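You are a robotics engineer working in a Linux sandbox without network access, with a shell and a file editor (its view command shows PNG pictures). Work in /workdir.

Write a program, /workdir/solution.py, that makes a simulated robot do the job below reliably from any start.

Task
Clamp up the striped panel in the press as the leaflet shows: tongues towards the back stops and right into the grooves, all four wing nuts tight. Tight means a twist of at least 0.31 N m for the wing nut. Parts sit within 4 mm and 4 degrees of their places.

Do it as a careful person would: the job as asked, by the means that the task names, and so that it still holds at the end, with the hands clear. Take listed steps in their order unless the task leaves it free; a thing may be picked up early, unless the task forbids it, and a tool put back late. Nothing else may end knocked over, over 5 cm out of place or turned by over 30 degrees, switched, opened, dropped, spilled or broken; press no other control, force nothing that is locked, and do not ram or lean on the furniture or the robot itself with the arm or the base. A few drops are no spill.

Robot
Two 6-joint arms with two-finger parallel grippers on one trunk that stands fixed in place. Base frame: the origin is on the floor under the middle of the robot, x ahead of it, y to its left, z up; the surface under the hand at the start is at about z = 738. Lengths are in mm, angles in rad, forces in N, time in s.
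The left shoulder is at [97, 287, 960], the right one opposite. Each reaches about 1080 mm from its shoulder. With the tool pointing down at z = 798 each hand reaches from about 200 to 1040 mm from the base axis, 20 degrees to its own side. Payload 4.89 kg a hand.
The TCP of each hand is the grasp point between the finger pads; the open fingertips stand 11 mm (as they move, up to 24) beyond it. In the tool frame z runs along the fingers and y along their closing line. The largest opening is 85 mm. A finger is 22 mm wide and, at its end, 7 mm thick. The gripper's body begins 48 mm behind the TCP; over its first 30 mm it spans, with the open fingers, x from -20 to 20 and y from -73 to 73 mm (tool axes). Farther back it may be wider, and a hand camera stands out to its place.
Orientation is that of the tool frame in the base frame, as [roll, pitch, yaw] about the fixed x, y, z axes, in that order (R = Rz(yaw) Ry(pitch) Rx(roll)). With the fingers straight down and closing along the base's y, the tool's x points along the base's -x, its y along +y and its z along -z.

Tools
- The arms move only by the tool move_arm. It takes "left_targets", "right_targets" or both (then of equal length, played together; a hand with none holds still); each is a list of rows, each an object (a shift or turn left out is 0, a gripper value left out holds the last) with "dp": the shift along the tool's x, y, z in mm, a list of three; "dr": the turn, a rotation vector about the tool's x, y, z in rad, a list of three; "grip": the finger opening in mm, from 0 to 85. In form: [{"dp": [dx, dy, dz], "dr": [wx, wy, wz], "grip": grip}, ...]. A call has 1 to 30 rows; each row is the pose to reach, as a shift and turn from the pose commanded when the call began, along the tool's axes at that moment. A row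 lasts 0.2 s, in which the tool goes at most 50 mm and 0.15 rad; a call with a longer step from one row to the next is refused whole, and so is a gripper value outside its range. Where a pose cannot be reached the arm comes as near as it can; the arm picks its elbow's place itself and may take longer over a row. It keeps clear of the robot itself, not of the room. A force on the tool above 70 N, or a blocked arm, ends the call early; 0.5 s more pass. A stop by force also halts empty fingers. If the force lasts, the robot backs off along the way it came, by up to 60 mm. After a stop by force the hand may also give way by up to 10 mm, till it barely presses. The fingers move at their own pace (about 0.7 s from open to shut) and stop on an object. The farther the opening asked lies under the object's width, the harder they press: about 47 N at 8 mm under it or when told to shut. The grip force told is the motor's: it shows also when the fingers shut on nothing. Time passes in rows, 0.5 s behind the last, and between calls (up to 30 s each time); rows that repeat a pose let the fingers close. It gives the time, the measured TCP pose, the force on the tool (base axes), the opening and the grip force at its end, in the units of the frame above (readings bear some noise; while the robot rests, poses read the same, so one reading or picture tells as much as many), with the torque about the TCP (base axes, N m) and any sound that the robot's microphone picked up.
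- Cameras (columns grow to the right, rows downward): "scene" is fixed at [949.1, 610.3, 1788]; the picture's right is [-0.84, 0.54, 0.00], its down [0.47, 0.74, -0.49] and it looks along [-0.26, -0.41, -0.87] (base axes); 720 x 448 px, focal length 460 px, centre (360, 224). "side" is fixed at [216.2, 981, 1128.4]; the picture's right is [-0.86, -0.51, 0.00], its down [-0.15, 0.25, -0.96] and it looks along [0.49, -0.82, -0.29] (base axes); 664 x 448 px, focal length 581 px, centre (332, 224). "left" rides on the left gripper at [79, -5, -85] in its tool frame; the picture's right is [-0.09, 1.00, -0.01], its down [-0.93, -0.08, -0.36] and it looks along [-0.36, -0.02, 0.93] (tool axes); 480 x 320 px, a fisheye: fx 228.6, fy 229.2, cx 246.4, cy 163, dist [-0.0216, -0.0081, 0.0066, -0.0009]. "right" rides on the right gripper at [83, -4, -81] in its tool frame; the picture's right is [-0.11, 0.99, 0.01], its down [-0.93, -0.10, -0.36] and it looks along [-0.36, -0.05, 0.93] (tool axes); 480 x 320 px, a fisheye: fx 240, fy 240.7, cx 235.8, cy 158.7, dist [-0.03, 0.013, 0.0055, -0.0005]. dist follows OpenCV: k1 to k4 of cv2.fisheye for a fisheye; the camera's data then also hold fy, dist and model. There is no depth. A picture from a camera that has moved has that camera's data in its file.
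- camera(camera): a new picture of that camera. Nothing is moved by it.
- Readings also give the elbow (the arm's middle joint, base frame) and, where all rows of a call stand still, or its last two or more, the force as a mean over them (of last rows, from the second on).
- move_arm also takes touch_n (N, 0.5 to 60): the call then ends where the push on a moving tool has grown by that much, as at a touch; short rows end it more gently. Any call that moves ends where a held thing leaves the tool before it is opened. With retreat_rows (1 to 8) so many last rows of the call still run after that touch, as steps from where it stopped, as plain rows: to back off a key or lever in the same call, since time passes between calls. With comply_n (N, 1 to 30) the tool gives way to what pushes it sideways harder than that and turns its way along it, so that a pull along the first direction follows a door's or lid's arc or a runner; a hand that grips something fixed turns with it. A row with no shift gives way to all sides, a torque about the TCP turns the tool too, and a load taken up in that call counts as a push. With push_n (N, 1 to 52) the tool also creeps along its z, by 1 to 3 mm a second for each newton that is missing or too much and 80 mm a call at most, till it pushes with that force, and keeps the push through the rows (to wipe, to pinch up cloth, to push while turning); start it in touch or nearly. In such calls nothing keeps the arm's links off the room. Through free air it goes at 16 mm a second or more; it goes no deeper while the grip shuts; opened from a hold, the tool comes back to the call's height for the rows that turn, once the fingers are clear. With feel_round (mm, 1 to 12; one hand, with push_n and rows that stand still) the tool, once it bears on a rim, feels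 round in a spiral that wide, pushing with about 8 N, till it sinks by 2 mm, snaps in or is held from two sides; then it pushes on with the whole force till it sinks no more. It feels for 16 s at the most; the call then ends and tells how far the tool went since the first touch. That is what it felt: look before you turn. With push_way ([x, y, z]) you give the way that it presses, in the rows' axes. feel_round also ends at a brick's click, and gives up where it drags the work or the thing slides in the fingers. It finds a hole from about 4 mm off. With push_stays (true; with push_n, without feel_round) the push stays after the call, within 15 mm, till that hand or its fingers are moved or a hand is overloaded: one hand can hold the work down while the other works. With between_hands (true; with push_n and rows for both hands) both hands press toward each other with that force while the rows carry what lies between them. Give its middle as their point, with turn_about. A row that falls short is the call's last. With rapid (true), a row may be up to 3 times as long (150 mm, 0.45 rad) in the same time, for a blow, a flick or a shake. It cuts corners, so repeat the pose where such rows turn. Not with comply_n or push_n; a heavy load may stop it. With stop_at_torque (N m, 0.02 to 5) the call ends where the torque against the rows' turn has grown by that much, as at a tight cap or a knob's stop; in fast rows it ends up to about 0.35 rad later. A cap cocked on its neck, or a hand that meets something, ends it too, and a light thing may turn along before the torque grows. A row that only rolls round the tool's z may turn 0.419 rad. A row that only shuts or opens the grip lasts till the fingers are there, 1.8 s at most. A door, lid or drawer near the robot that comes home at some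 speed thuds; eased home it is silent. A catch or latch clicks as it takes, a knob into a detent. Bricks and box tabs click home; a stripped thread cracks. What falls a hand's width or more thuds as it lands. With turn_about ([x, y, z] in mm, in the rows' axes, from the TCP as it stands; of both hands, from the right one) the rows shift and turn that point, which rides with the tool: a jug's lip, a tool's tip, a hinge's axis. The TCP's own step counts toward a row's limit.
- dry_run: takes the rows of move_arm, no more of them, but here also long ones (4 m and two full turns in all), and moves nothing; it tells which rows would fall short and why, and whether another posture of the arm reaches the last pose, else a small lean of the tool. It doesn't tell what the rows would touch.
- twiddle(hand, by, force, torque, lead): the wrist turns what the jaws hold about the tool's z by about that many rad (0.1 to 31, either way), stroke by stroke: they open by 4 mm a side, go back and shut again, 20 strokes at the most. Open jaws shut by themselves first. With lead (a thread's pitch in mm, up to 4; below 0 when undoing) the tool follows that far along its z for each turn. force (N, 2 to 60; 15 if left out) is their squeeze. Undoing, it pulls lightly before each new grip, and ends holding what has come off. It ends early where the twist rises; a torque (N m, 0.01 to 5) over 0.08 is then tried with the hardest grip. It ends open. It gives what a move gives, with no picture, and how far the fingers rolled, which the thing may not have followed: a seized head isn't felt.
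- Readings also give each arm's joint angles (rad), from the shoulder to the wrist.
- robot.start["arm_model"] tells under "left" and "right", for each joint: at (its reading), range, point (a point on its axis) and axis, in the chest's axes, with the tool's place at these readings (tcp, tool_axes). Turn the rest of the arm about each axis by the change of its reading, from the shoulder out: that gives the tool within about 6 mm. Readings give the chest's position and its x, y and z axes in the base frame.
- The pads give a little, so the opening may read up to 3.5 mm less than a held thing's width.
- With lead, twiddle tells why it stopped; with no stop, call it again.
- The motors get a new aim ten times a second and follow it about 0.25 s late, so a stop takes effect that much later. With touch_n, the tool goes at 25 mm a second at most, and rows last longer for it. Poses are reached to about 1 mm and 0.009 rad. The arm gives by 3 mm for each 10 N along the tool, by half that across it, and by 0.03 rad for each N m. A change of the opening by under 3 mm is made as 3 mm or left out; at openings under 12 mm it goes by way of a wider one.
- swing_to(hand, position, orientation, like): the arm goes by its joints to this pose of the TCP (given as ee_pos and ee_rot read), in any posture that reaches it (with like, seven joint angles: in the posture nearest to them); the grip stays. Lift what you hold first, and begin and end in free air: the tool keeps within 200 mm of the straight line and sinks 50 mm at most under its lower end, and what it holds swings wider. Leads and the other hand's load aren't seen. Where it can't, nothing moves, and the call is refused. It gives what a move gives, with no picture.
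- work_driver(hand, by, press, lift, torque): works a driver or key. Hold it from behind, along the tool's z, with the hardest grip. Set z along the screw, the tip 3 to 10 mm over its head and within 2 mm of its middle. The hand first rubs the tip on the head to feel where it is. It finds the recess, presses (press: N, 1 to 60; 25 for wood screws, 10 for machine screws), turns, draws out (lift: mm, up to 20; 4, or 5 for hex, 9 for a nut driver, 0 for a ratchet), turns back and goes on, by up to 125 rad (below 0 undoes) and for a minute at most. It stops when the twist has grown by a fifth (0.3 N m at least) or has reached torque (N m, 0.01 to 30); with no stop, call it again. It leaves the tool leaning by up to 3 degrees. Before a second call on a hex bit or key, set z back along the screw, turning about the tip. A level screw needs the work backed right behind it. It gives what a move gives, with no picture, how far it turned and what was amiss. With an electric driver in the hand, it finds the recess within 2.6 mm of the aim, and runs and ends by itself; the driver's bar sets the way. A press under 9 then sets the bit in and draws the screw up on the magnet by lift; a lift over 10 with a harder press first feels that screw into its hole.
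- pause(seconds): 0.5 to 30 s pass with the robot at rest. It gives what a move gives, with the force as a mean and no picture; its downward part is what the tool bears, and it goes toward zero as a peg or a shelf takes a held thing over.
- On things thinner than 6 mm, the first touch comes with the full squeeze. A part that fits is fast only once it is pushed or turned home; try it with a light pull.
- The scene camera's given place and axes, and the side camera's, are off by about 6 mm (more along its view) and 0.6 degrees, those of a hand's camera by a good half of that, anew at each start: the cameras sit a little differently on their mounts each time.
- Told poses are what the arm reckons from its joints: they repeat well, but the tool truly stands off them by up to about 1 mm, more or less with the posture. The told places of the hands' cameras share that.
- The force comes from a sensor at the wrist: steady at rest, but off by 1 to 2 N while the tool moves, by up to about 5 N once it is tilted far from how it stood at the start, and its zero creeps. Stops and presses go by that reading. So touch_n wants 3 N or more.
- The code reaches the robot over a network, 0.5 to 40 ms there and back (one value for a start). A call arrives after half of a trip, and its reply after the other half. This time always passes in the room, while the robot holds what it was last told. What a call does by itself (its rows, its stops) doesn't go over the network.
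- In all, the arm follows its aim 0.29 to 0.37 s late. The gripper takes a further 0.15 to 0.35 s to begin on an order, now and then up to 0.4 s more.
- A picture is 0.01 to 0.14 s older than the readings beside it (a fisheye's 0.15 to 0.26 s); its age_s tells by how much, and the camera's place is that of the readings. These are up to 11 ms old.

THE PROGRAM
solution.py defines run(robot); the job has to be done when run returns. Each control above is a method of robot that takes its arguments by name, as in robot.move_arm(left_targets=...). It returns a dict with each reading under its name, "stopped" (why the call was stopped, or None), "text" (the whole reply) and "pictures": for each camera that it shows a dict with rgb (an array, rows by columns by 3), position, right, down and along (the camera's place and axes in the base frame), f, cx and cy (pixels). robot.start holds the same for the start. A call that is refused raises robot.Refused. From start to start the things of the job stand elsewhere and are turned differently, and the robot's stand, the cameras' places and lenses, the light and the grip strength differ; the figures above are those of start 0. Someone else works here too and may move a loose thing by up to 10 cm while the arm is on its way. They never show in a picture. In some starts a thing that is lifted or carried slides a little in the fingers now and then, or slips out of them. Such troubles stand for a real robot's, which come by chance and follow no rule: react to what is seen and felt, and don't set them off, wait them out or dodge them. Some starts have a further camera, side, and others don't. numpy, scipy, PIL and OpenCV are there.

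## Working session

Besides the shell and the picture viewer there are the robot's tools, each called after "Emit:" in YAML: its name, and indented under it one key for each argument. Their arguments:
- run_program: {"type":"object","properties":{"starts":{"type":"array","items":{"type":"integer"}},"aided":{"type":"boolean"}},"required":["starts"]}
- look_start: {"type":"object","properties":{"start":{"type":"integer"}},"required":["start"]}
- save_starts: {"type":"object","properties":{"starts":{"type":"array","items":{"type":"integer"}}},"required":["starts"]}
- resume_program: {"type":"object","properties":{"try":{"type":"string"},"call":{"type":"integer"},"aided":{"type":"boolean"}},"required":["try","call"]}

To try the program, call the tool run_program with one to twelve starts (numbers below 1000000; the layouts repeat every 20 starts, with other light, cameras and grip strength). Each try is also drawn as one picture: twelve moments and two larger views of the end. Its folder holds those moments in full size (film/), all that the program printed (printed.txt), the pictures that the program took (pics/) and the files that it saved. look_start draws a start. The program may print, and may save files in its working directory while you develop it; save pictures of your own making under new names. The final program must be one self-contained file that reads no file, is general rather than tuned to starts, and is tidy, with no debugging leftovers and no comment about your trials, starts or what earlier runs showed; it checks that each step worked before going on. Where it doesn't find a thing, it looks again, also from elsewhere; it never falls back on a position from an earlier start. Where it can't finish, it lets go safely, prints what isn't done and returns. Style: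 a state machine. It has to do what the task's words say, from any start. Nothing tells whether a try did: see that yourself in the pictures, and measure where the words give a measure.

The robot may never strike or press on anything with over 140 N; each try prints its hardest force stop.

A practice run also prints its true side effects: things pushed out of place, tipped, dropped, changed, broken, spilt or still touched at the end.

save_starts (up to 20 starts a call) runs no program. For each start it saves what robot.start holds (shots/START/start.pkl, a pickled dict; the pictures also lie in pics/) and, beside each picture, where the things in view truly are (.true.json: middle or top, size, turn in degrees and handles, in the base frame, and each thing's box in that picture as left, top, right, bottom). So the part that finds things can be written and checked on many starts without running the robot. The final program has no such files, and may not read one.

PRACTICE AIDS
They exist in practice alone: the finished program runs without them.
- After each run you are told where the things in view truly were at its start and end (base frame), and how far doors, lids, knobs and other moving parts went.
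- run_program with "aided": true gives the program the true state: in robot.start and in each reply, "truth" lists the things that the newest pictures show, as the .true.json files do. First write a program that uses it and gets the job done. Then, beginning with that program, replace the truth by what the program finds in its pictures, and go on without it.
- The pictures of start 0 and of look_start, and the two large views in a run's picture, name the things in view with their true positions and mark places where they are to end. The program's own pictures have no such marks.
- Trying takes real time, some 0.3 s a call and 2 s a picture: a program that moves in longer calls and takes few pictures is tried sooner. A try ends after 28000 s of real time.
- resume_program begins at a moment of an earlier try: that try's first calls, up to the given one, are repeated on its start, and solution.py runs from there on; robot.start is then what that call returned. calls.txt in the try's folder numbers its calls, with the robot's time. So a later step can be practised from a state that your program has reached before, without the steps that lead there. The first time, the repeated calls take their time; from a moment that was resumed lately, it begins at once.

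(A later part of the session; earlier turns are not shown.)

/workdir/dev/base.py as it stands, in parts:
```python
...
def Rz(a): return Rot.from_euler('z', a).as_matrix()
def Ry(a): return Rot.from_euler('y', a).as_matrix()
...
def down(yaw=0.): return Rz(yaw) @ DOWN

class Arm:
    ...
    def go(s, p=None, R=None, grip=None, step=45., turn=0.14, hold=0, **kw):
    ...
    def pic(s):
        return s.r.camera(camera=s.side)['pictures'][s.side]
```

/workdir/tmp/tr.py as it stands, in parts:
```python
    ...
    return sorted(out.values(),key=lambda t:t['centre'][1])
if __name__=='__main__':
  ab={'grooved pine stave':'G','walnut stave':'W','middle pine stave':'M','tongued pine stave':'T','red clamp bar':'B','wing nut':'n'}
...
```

Emit:
run_program:
  starts: [0]
  aided: true

```text
start 0: the program ran to its end; ended at 13 s after 16 calls; force stops 0; side effects: none; picture: runs/002_start0/film.png
truly, at the start (base frame, mm): grooved pine stave middle [692.0, 204.0, 748.0], turned 175.0 degrees; walnut stave middle [534.0, -286.0, 748.0], turned -4.0 degrees; middle pine stave middle [783.0, 538.0, 748.0], turned -24.0 degrees; walnut stave middle [732.0, 463.0, 748.0], turned 164.0 degrees; tongued pine stave middle [634.0, 355.0, 748.0], turned -11.0 degrees; red clamp bar middle [644.0, -177.0, 749.0], turned -7.0 degrees; red clamp bar middle [671.0, 272.0, 749.0], turned 179.0 degrees; wing nut middle [728.0, -245.0, 749.0], turned 10.0 degrees; wing nut middle [859.0, -242.0, 749.0], turned -13.0 degrees; wing nut middle [567.0, -435.0, 749.0], turned 44.0 degrees; wing nut middle [793.0, -541.0, 749.0], turned 90.0 degrees
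truly, at the end (base frame, mm): grooved pine stave middle [692.0, 204.0, 748.0], turned 175.0 degrees; walnut stave middle [534.0, -286.0, 748.0], turned -4.0 degrees; middle pine stave middle [783.0, 538.0, 748.0], turned -24.0 degrees; walnut stave middle [732.0, 463.0, 748.0], turned 164.0 degrees; tongued pine stave middle [634.0, 355.0, 748.0], turned -11.0 degrees; red clamp bar middle [644.0, -177.0, 749.0], turned -7.0 degrees; red clamp bar middle [671.0, 272.0, 749.0], turned 179.0 degrees; wing nut middle [728.0, -245.0, 749.0], turned 10.0 degrees; wing nut middle [859.0, -242.0, 749.0], turned -13.0 degrees; wing nut middle [567.0, -435.0, 749.0], turned 44.0 degrees; wing nut middle [793.0, -541.0, 749.0], turned 90.0 degrees; panel leaflet middle [1023.0, -51.0, 871.0], turned -92.0 degrees
/workdir/runs/002_start0 ['.link', 'solution.py', 'printed.txt', 'pics'] ['Refused', 'start']
time: 1.8
left_ee_pos: [665.8, 452.9, 1012.9]
left_ee_rot: [3.142, 0.0, -3.14]
left_force: [0.2, 0.1, -0.1]
left_ft_torque: [0.0, 0.03, 0.01]
left_finger_gap: 85.1
left_gripper_force: 0.1
left_joint angles: [-0.278, 0.278, 0.0, 1.587, 1.864, 1.571, -0.274]
left_elbow: [174.1, 445.0, 1369.0]
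right_ee_pos: [619.7, 0.3, 999.5]
right_ee_rot: [-3.14, -0.002, -3.141]
right_force: [-0.2, 0.1, -0.4]
right_ft_torque: [-0.01, -0.04, -0.02]
right_finger_gap: 85.1
right_gripper_force: 0.0
right_joint angles: [0.452, 0.506, 0.0, 1.297, 1.801, 1.571, 0.45]
right_elbow: [242.1, -324.0, 1331.9]
right joints allow a turn about the tool's z of: [2.618, -3.491]
chest position: [0.1, 0.0, 960.0]
chest axes: [[1.0, 0.0001, -0.0001], [-0.0001, 1.0, -0.0001], [0.0001, 0.0001, 1.0]] [] ['stopped', 'text', 'time', 'left_ee_pos', 'left_ee_rot', 'left_force', 'left_ft_torque', 'left_finger_gap', 'left_gripper_force', 'left_joint angles', 'left_elbow', 'right_ee_pos', 'right_ee_rot', 'right_force', 'right_ft_torque', 'right_finger_gap', 'right_gripper_force', 'right_joint angles', 'right_elbow', "right joints allow a turn about the tool's z of", 'chest position', 'chest axes', 'truth', 'pictures']
time: 12.6
left_ee_pos: [666.1, 452.3, 1013.0]
left_ee_rot: [3.142, 0.0, -3.14]
left_force: [0.1, 0.2, 0.2]
left_ft_torque: [-0.03, 0.0, -0.01]
left_finger_gap: 85.1
left_gripper_force: 0.1
left_joint angles: [-0.276, 0.279, 0.0, 1.587, 1.864, 1.571, -0.274]
left_elbow: [174.1, 445.0, 1369.0]
right_ee_pos: [840.0, -108.9, 950.3]
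right_ee_rot: [3.138, 0.7, 3.141]
right_force: [1.4, -0.4, -1.0]
right_ft_torque: [0.03, 0.07, -0.03]
right_finger_gap: 85.1
right_gripper_force: 0.0
right_joint angles: [0.267, 0.707, 0.0, 1.431, 2.82, 1.738, 0.206]
right_elbow: [323.9, -339.9, 1283.2]
right joints allow a turn about the tool's z of: [2.793, -3.142]
chest position: [-0.1, -0.1, 960.0]
chest axes: [[1.0, -0.0001, 0.0], [0.0001, 1.0, 0.0], [0.0, 0.0, 1.0]] [ 840. -110.  950.]
```

```bash
cd /workdir; ls runs/002_start0 runs/002_start0/pics; cat > dev/mont.py <<'E'
import sys,cv2,numpy as np
def mont(ims,out,cols=2,scale=1.5,rgb=False):
    ims=[cv2.resize(i,None,fx=scale,fy=scale,interpolation=cv2.INTER_CUBIC) for i in ims]
    H=max(i.shape[0] for i in ims);W=max(i.shape[1] for i in ims)
    ims=[np.pad(i,((0,H-i.shape[0]),(0,W-i.shape[1]),(0,0))) for i in ims]
    while len(ims)%cols: ims.append(ims[0]*0)
    m=np.vstack([np.hstack(ims[i:i+cols]) for i in range(0,len(ims),cols)])
    cv2.imwrite(out,m[...,::-1] if rgb else m)
if __name__=='__main__':
    out,cols,scale=sys.argv[1:4]
    ims=[]
    for f in sys.argv[4:]:
        i=cv2.imread(f); cv2.putText(i,f.split('/')[-1][:-4],(4,12),0,0.4,(0,255,255),1); ims.append(i)
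    mont(ims,out,int(cols),float(scale))
E
python3 dev/mont.py tmp/a.png 2 1.8 $(ls runs/002_start0/pics/*right.png | tail -8 | head -4);python3 dev/mont.py tmp/b.png 2 1.8 $(ls runs/002_start0/pics/*right.png | tail -4)
```

```text
runs/002_start0:
P.pkl
calls.txt
film
film.png
pics
printed.txt
solution.py

runs/002_start0/pics:
000_left.json
000_left.png
000_right.json
000_right.png
000_scene.json
000_scene.png
000_side.json
000_side.png
002_right.json
002_right.png
004_right.json
004_right.png
006_right.json
006_right.png
009_right.json
009_right.png
011_right.json
011_right.png
013_right.json
013_right.png
016_right.json
016_right.png
018_right.json
018_right.png
```

View /workdir/tmp/a.png

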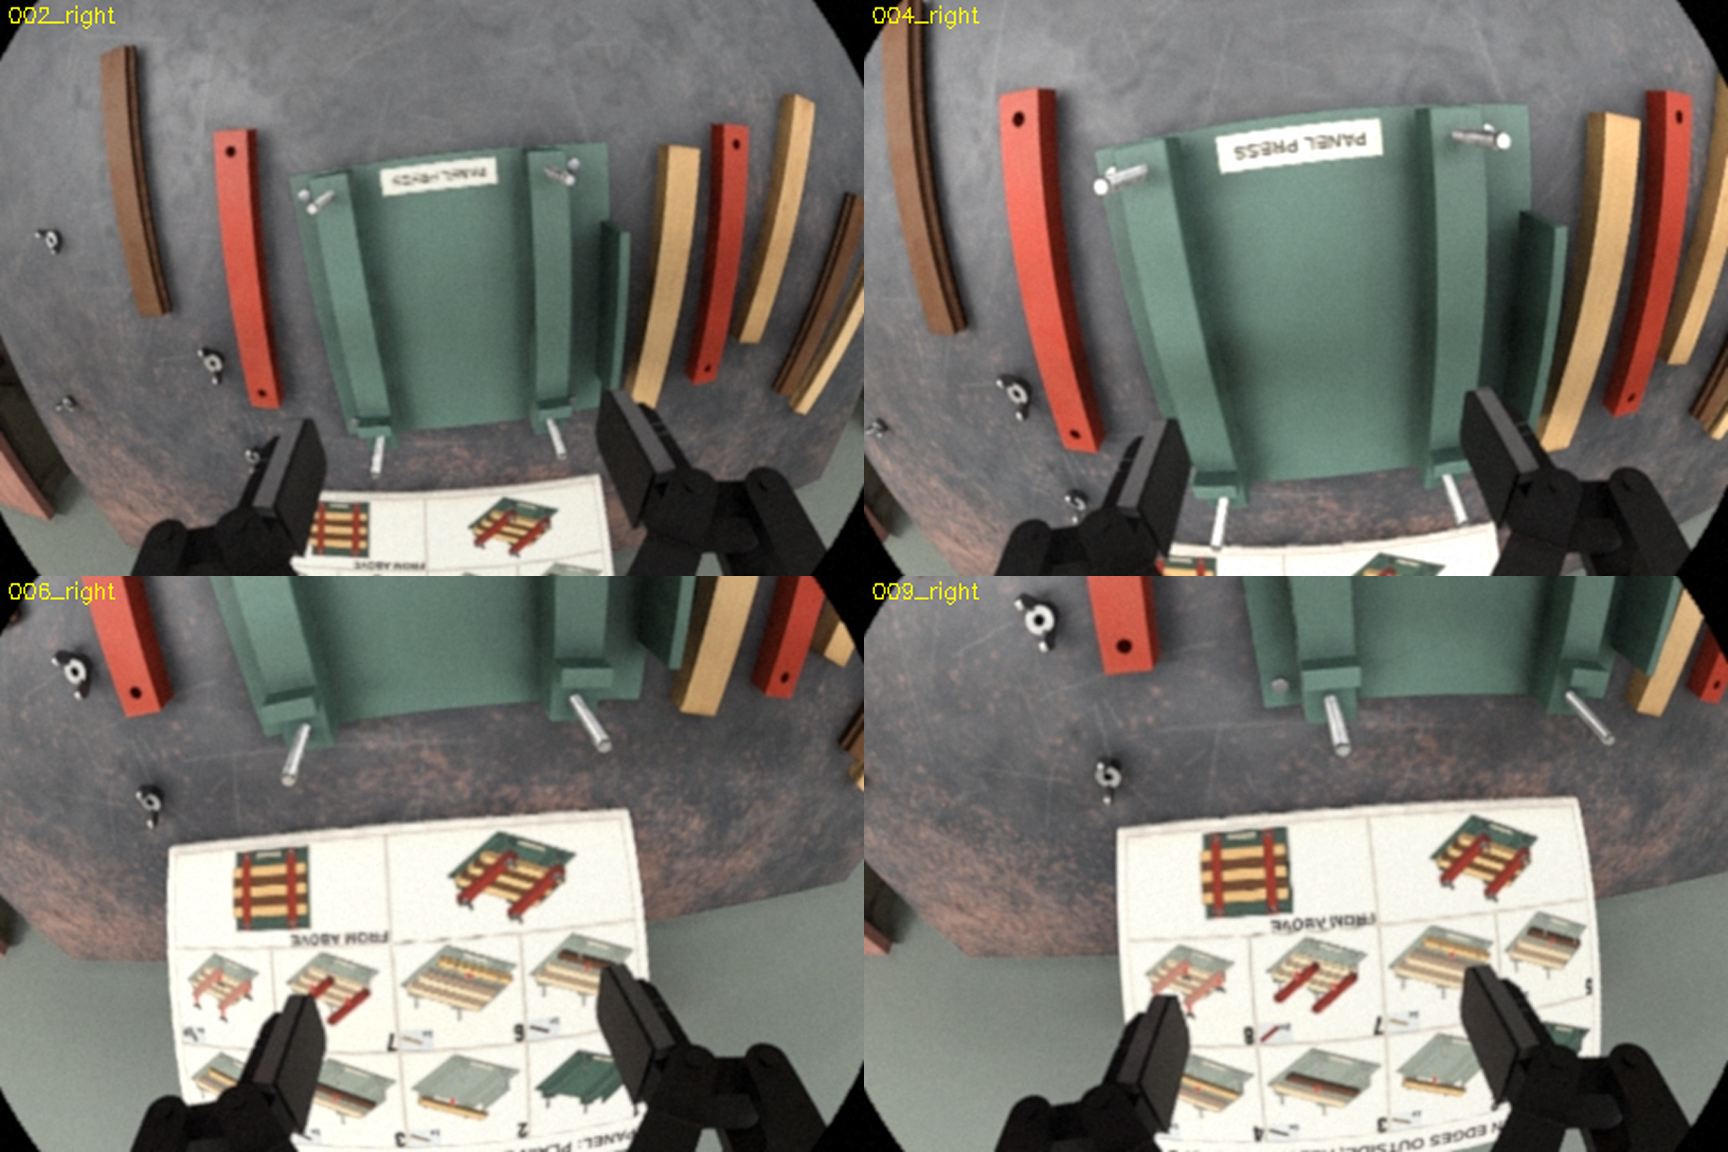

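View /workdir/tmp/b.png

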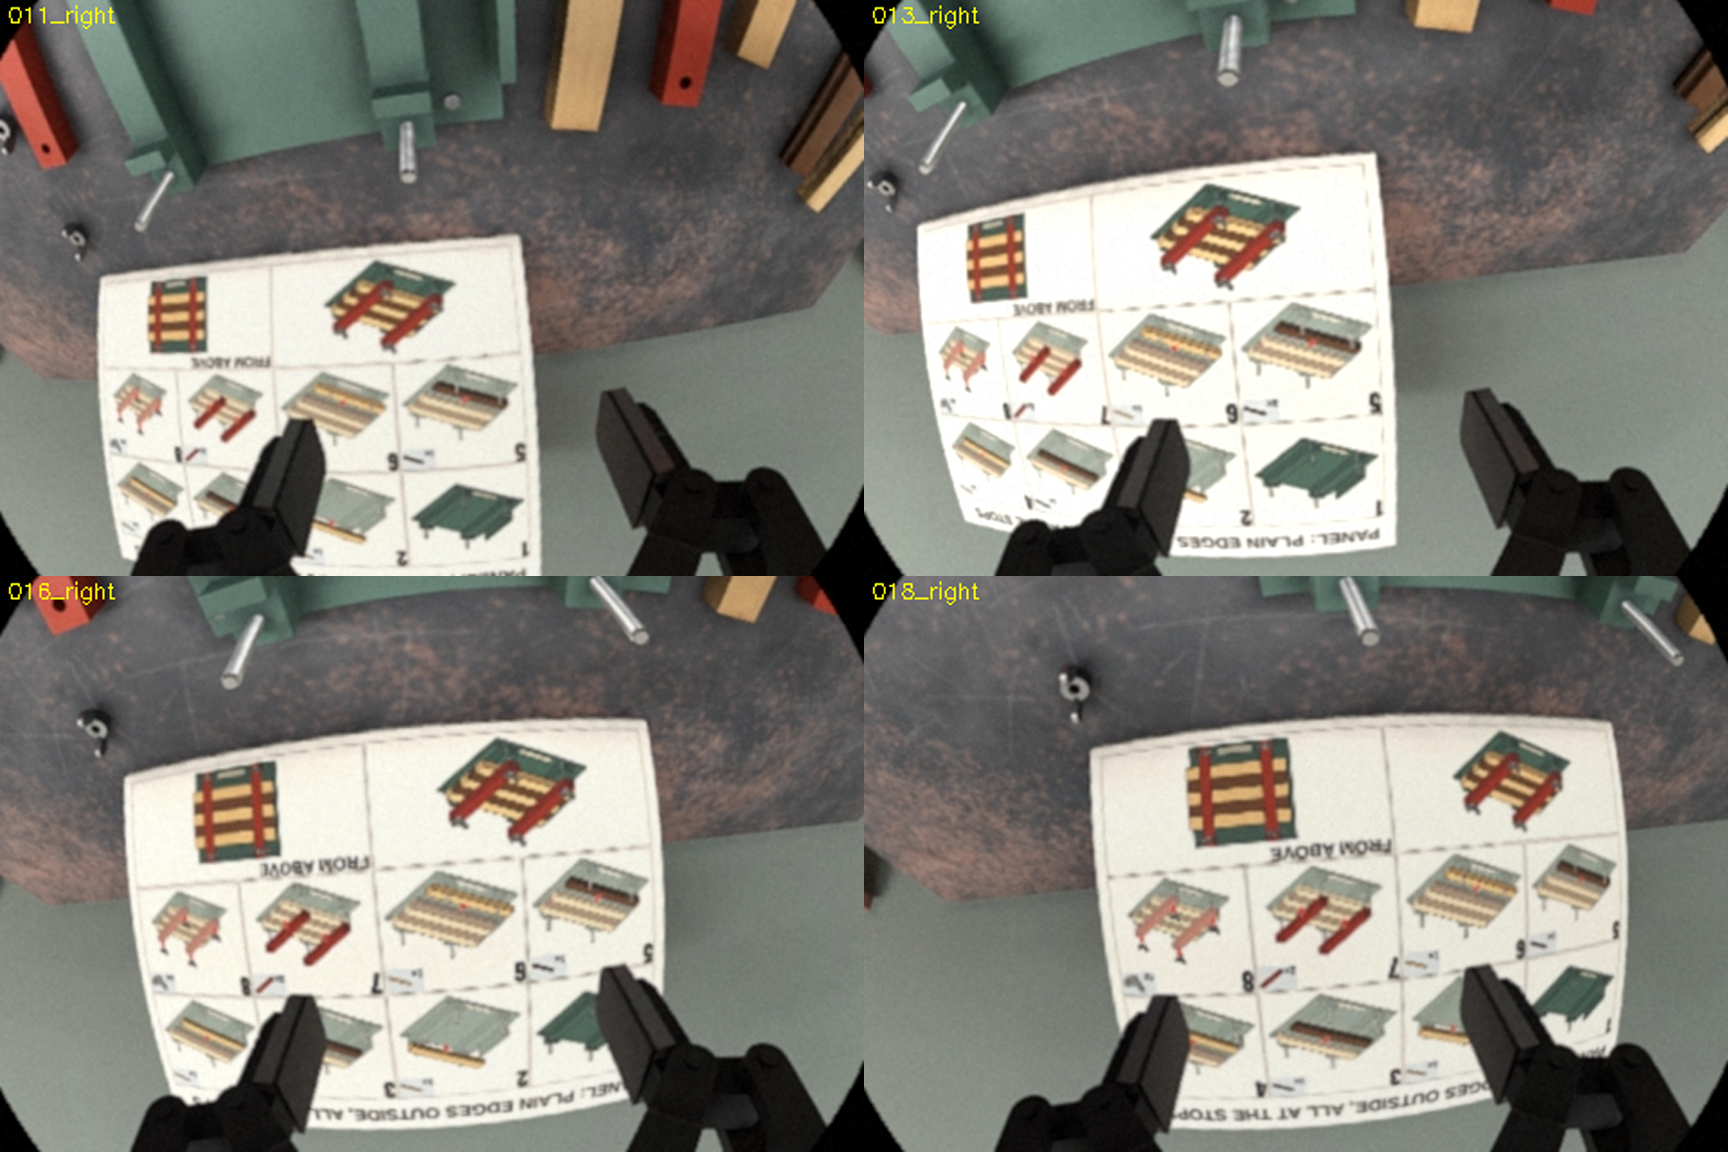

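View /workdir/runs/002_start0/film.png

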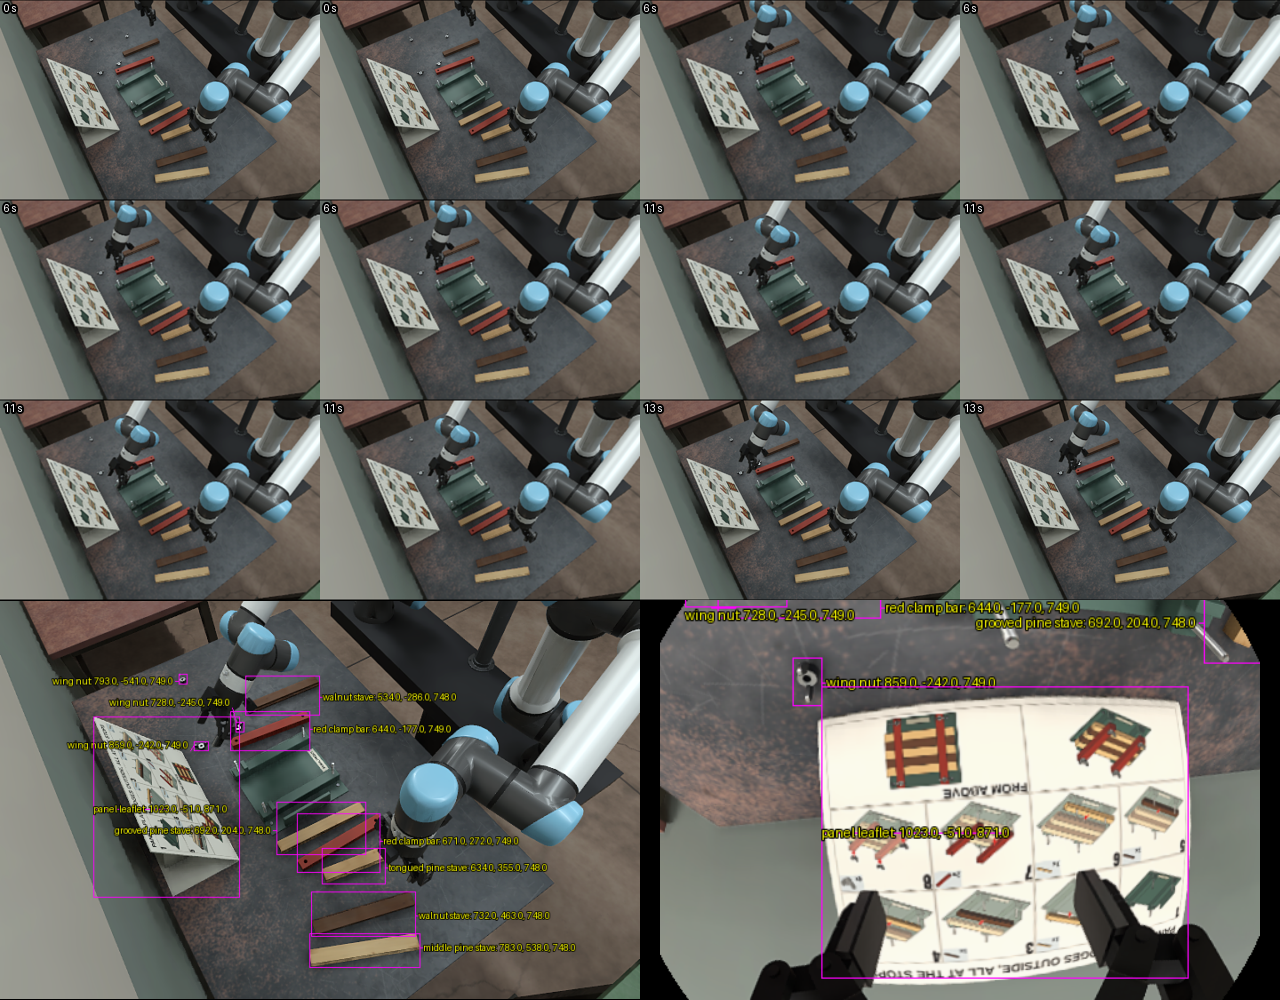

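```bash
cd /workdir; cat dev/base.py > solution.py; cat >> solution.py <<'E'

def run(robot):
    L, R = Arm(robot,'left'), Arm(robot,'right')
    P={}
    # stave ends
    L.go([450,360,900], Ry(-0.5)@down(0))
    L.go([470,370,790], Ry(-0.6)@down(0)); P['e1']=L.pic()
    L.go([520,215,790], Ry(-0.6)@down(0)); P['e2']=L.pic()
    L.go([520,215,850], Ry(-0.6)@down(0))
    L.go([580,500,850], Ry(-0.6)@down(0))
    L.go([580,500,790], Ry(-0.6)@down(0)); P['e3']=L.pic()
    L.go([630,590,790], Ry(-0.6)@down(0)); P['e4']=L.pic()
    L.go([560,450,1000], down(0))
    R.go([728,-245,900], down(0))
    R.go([748,-245,790], down(0)); P['n1']=R.pic()
    R.go([748,-245,800], down(1.74)); R.go([728,-245,780], down(1.74)); P['n2']=R.pic()
    R.go([728,-245,850], down(1.74)); R.go([567,-435,850], down(2.3))
    R.go([572,-440,785], Rz(2.3)@Ry(-0.7)@down(0)); P['n3']=R.pic()
    R.go([567,-435,900], down(0))
    i=0
    for x,y,z,a in [(540,-70,880,0),(540,70,880,0),(760,70,880,0),(760,-70,880,0),(760,-70,880,1.57),(540,-70,880,1.57),(540,70,880,1.57),(760,70,880,1.57),(650,0,950,1.57),(650,0,950,-1.57),(760,70,880,-1.57),(540,70,880,-1.57)]:
        R.go([x,y,z],down(a)); P['p%d'%i]=R.pic(); i+=1
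    R.go([700,0,1050],down(0))
    for j,(x,y,z) in enumerate([(930,50,1020),(930,-150,1020),(890,-150,940),(890,50,940)]):
        R.go([x,y,z], Ry(-0.7)@down(0)); P['l%d'%j]=R.pic()
    pickle.dump(P,open('P.pkl','wb'))
E
```

```text
(no output)
```

Emit:
run_program:
  starts: [0]
  aided: true

```text
start 0: the program ran to its end; ended at 68 s after 56 calls; force stops 0; side effects: none; picture: runs/003_start0/film.png
truly, at the start (base frame, mm): grooved pine stave middle [692.0, 204.0, 748.0], turned 175.0 degrees; walnut stave middle [534.0, -286.0, 748.0], turned -4.0 degrees; middle pine stave middle [783.0, 538.0, 748.0], turned -24.0 degrees; walnut stave middle [732.0, 463.0, 748.0], turned 164.0 degrees; tongued pine stave middle [634.0, 355.0, 748.0], turned -11.0 degrees; red clamp bar middle [644.0, -177.0, 749.0], turned -7.0 degrees; red clamp bar middle [671.0, 272.0, 749.0], turned 179.0 degrees; wing nut middle [728.0, -245.0, 749.0], turned 10.0 degrees; wing nut middle [859.0, -242.0, 749.0], turned -13.0 degrees; wing nut middle [567.0, -435.0, 749.0], turned 44.0 degrees; wing nut middle [793.0, -541.0, 749.0], turned 90.0 degrees
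truly, at the end (base frame, mm): grooved pine stave middle [692.0, 204.0, 748.0], turned 175.0 degrees; walnut stave middle [534.0, -286.0, 748.0], turned -4.0 degrees; middle pine stave middle [783.0, 538.0, 748.0], turned -24.0 degrees; walnut stave middle [732.0, 463.0, 748.0], turned 164.0 degrees; tongued pine stave middle [634.0, 355.0, 748.0], turned -11.0 degrees; red clamp bar middle [644.0, -177.0, 749.0], turned -7.0 degrees; red clamp bar middle [671.0, 272.0, 749.0], turned 179.0 degrees; wing nut middle [728.0, -245.0, 749.0], turned 10.0 degrees; wing nut middle [859.0, -242.0, 749.0], turned -13.0 degrees; wing nut middle [567.0, -435.0, 749.0], turned 44.0 degrees; wing nut middle [793.0, -541.0, 749.0], turned 90.0 degrees; panel leaflet middle [1023.0, -51.0, 871.0], turned -92.0 degrees
```

```bash
cd /workdir; python3 -c "
import pickle,sys
sys.path.insert(0,'dev')
from mont import mont
P=pickle.load(open('runs/003_start0/P.pkl','rb'))
mont([P[k]['rgb'][::-1,::-1] for k in ['e1','e2','e3','n1','n2','n3']],'tmp/a.png',2,1.6,True)
mont([P[k]['rgb'][::-1,::-1] for k in ['l0','l1','l3','l2']],'tmp/b.png',2,1.6,True)
"
```

```text
(no output)
```

View /workdir/tmp/a.png

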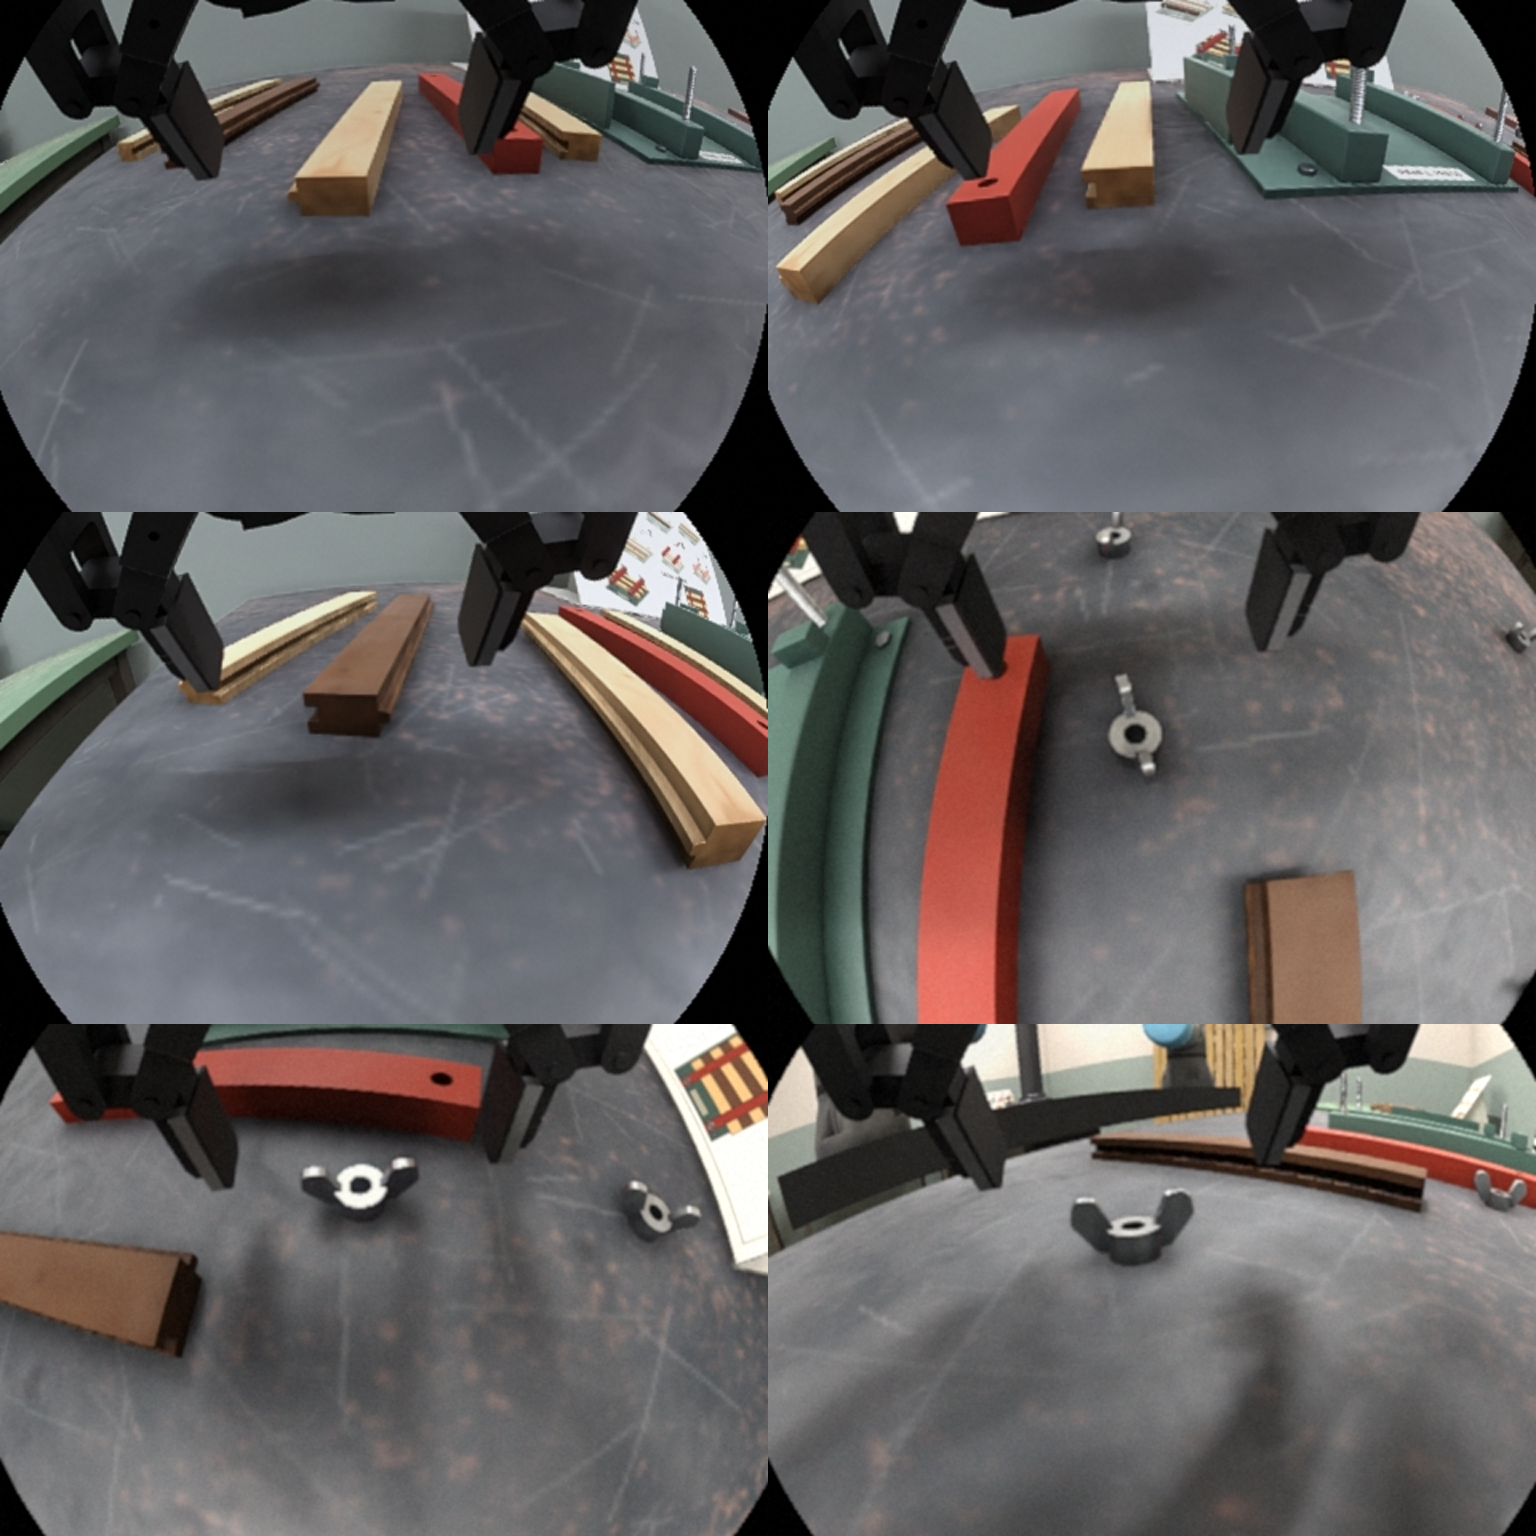

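View /workdir/tmp/b.png

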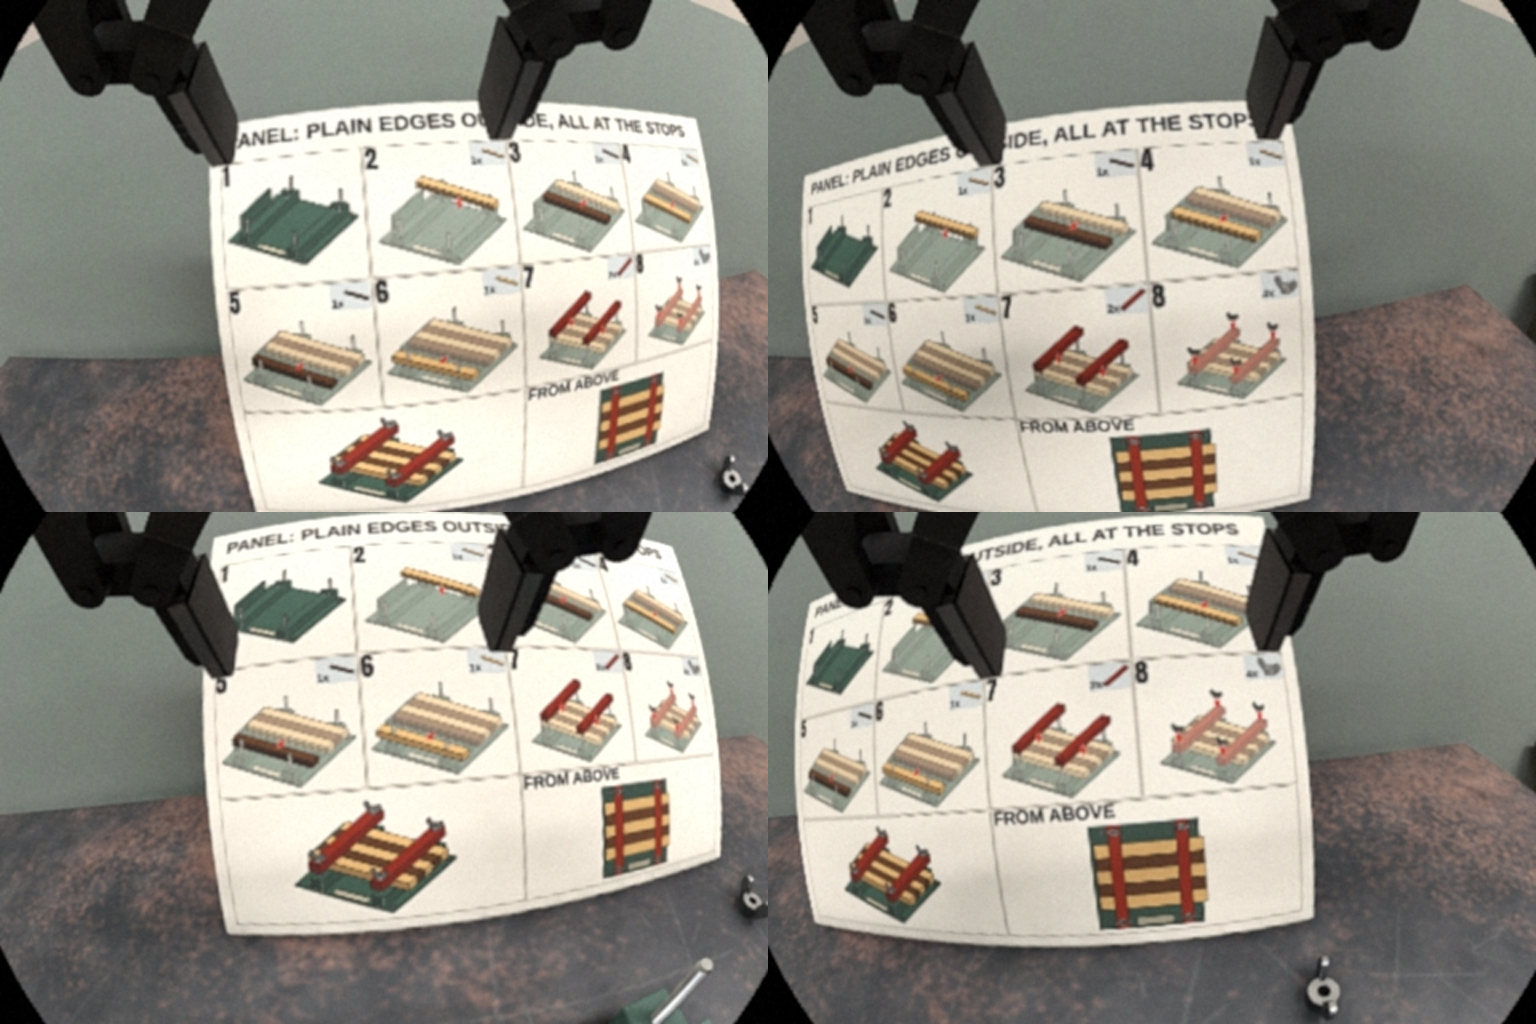

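```bash
cd /workdir; cat > dev/cam.py <<'E'
import numpy as np, cv2
class View:
    def __init__(s,p):
        s.rgb=p['rgb']; s.pos=np.array(p['position'],float)
        A=np.array([p['right'],p['down'],p['along']],float); u,_,vt=np.linalg.svd(A); s.A=u@vt
        s.f=np.array([p['f'],p.get('fy',p['f'])]); s.c=np.array([p['cx'],p['cy']]); s.k=np.array(p['dist']) if p.get('model')=='fisheye' else None
    def proj(s,X):
        Y=(np.asarray(X,float)-s.pos)@s.A.T
        if s.k is None: return Y[...,:2]/Y[...,2:]*s.f+s.c
        r=np.hypot(Y[...,0],Y[...,1])+1e-9; t=np.arctan2(r,Y[...,2]); t2=t*t
        td=t*(1+t2*(s.k[0]+t2*(s.k[1]+t2*(s.k[2]+t2*s.k[3]))))
        return Y[...,:2]*(td/r)[...,None]*s.f+s.c
    def ray(s,uv):
        m=(np.asarray(uv,float)-s.c)/s.f
        if s.k is None: d=np.concatenate([m,np.ones_like(m[...,:1])],-1); d/=np.linalg.norm(d,axis=-1,keepdims=True); return d@s.A
        td=np.linalg.norm(m,axis=-1)+1e-9; t=td.copy()
        for _ in range(8):
            t2=t*t; t=td/(1+t2*(s.k[0]+t2*(s.k[1]+t2*(s.k[2]+t2*s.k[3]))))
        return np.concatenate([m*(np.sin(t)/td)[...,None],np.cos(t)[...,None]],-1)@s.A
    def hit(s,uv,z):
        d=s.ray(uv); return s.pos+d*((z-s.pos[2])/d[...,2:])
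    def plane(s,o,u,v,nu,nv):
        g=np.asarray(o,float)+np.arange(nu)[None,:,None]*np.asarray(u,float)+np.arange(nv)[:,None,None]*np.asarray(v,float)
        m=s.proj(g).astype(np.float32)
        return cv2.remap(s.rgb,m[...,0],m[...,1],cv2.INTER_CUBIC)
def tri(obs):
    A=np.zeros((3,3));b=np.zeros(3)
    for v,uv in obs:
        d=v.ray(np.array(uv,float)); M=np.eye(3)-np.outer(d,d); A+=M;b+=M@v.pos
    X=np.linalg.solve(A,b)
    return X,[np.round(v.proj(X)-uv,1) for v,uv in obs]
E
python3 -c "
import pickle,sys
sys.path.insert(0,'dev')
from mont import mont
P=pickle.load(open('runs/003_start0/P.pkl','rb'))
mont([P['p%d'%k]['rgb'] for k in [1,2,4,8,9,10]],'tmp/a.png',2,1.6,True)
"
```

```text
(no output)
```

View /workdir/tmp/a.png

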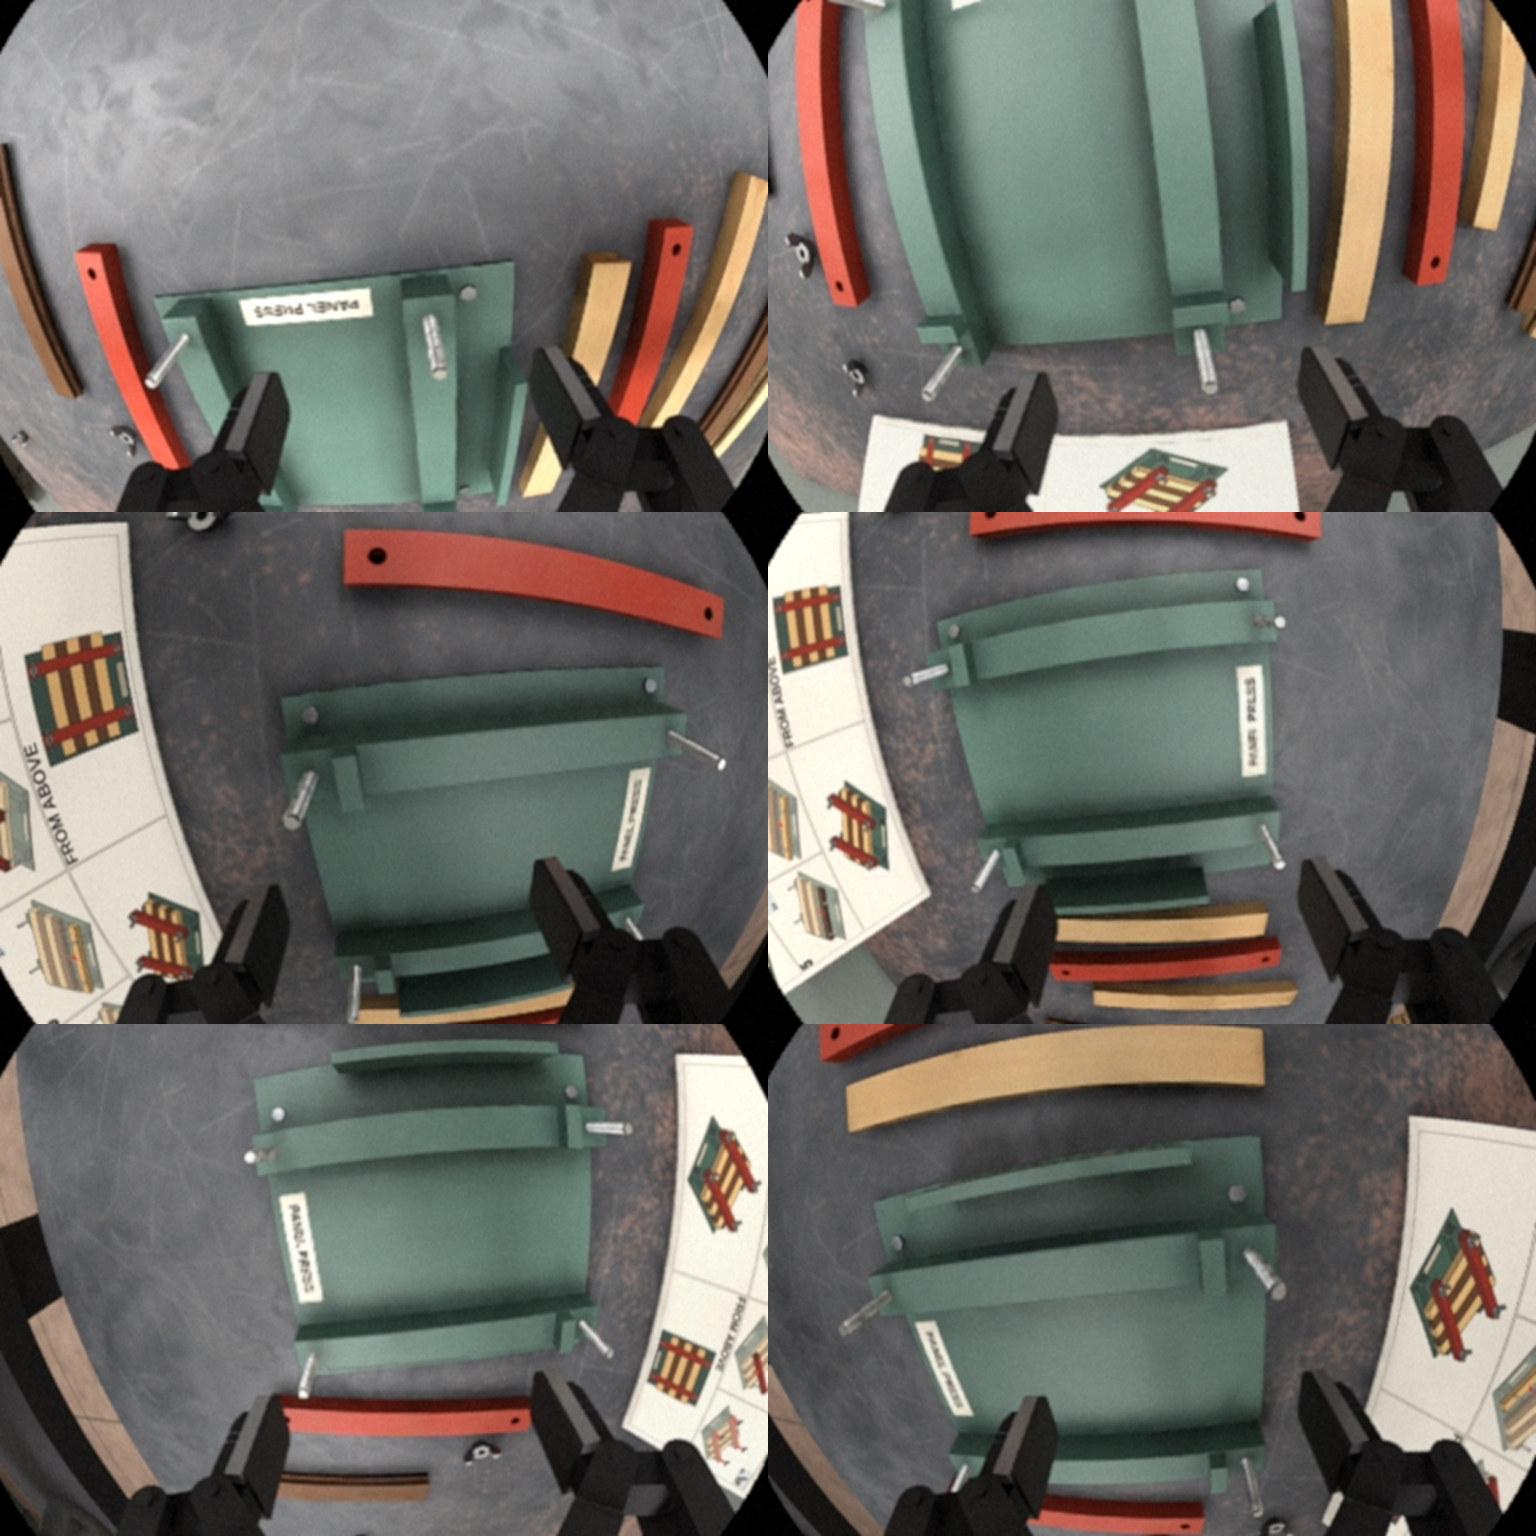

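```bash
cd /workdir; cat > tmp/t1.py <<'E'
import pickle,sys,numpy as np
sys.path.insert(0,'dev')
from cam import *
np.set_printoptions(precision=1,suppress=True,linewidth=200)
P=pickle.load(open('runs/003_start0/P.pkl','rb'))
V=[View(P['p%d'%k]) for k in [1,2,4,8,9,10]]
def T(name,pts):
    obs=[(V[int(y//512)*2+int(x//768)],((x%768)/1.6,(y%512)/1.6)) for x,y in pts]
    X,r=tri(obs);print(name,X,np.abs(r).max()); return X
T('stud FL top',[(439,373),(1279,864),(250,1157),(846,1328)])
T('stud FR top',[(151,383),(722,764),(1281,623),(303,1393)])
T('stud BL top',[(1210,387),(976,889),(628,1129),(1278,1291)])
T('stud BR top',[(927,396),(293,822),(908,681),(609,1354),(1259,1511)])
T('plate FL',[(514,261),(254,1079),(875,1202)])
T('plate FR',[(154,297),(665,667),(1261,569)])
T('plate BL',[(1281,319),(583,1055),(1259,1136)])
T('plate BR',[(281,697),(938,622)])
T('rail L front out',[(453,294),(252,1136),(870,1276)])
T('rail L front in',[(406,298),(257,1176),(879,1317),(1277,811)])
T('rail R front out',[(164,318),(686,713),(1274,601)])
T('rail L back out',[(605,1107),(1276,1224)])
T('stop L top front out',[(1224,305),(566,1106),(1203,1240)])
T('stop L top back out',[(1224,322),(581,1106),(1225,1239)])
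T('stop L top back in',[(1176,327),(582,1148),(1226,1295)])
T('stop R top front out',[(917,327),(354,756),(963,644)])
T('fence top back out',[(1306,290),(557,1042),(1190,1149)])
T('fence top back in',[(1293,291),(557,1052),(1190,1164)])
T('fence top front in',[(514,383),(332,1063),(907,1209),(1207,896)])
T('label a',[(240,300),(1261,666),(1242*0+302,1302),(957,1416)])
T('label b',[(373,315),(1243,776),(304,1193),(935,1321)])
T('bolt FL',[(468,293),(278,1114),(897,1243)])
T('bar hole',[(91,274),(708,614)])
T('bar hole',[(839,286),(377,556),(515,1420)])
E
python3 tmp/t1.py
```

```text
stud FL top [575.8  82.5 818.5] 3.9
stud FR top [577.6 -78.1 819.3] 2.4
stud BL top [803.6  85.  819.7] 2.6
stud BR top [806.8 -76.  819.2] 3.2
plate FL [556.4 142.6 738.5] 1.6
plate FR [ 562.3 -119.3  736.7] 1.0
plate BL [821.2 146.4 736.3] 2.5
plate BR [ 828.8 -115.3  733.1] 0.4
rail L front out [559.5  96.3 767.9] 1.9
rail L front in [560.9  68.4 770.2] 4.3
rail R front out [564.5 -92.6 766.1] 0.9
rail L back out [820.2 100.3 762.6] 0.2
stop L top front out [778.3  98.2 779.8] 4.2
stop L top back out [789.1  98.2 781.1] 3.4
stop L top back in [787.6  69.6 783.4] 3.2
stop R top front out [780.9 -90.5 785.9] 2.1
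fence top back out [774.4 143.8 783.1] 3.0
fence top back in [774.1 136.6 782.1] 3.5
fence top front in [623.4 135.  783. ] 3.1
label a [568.  -43.7 739.8] 1.8
label b [585.6  47.3 740.4] 2.2
bolt FL [573.3 110.3 743.5] 1.4
bar hole [ 531.4 -161.4  754.4] 1.3
bar hole [ 757.6 -189.9  755.4] 3.6
```

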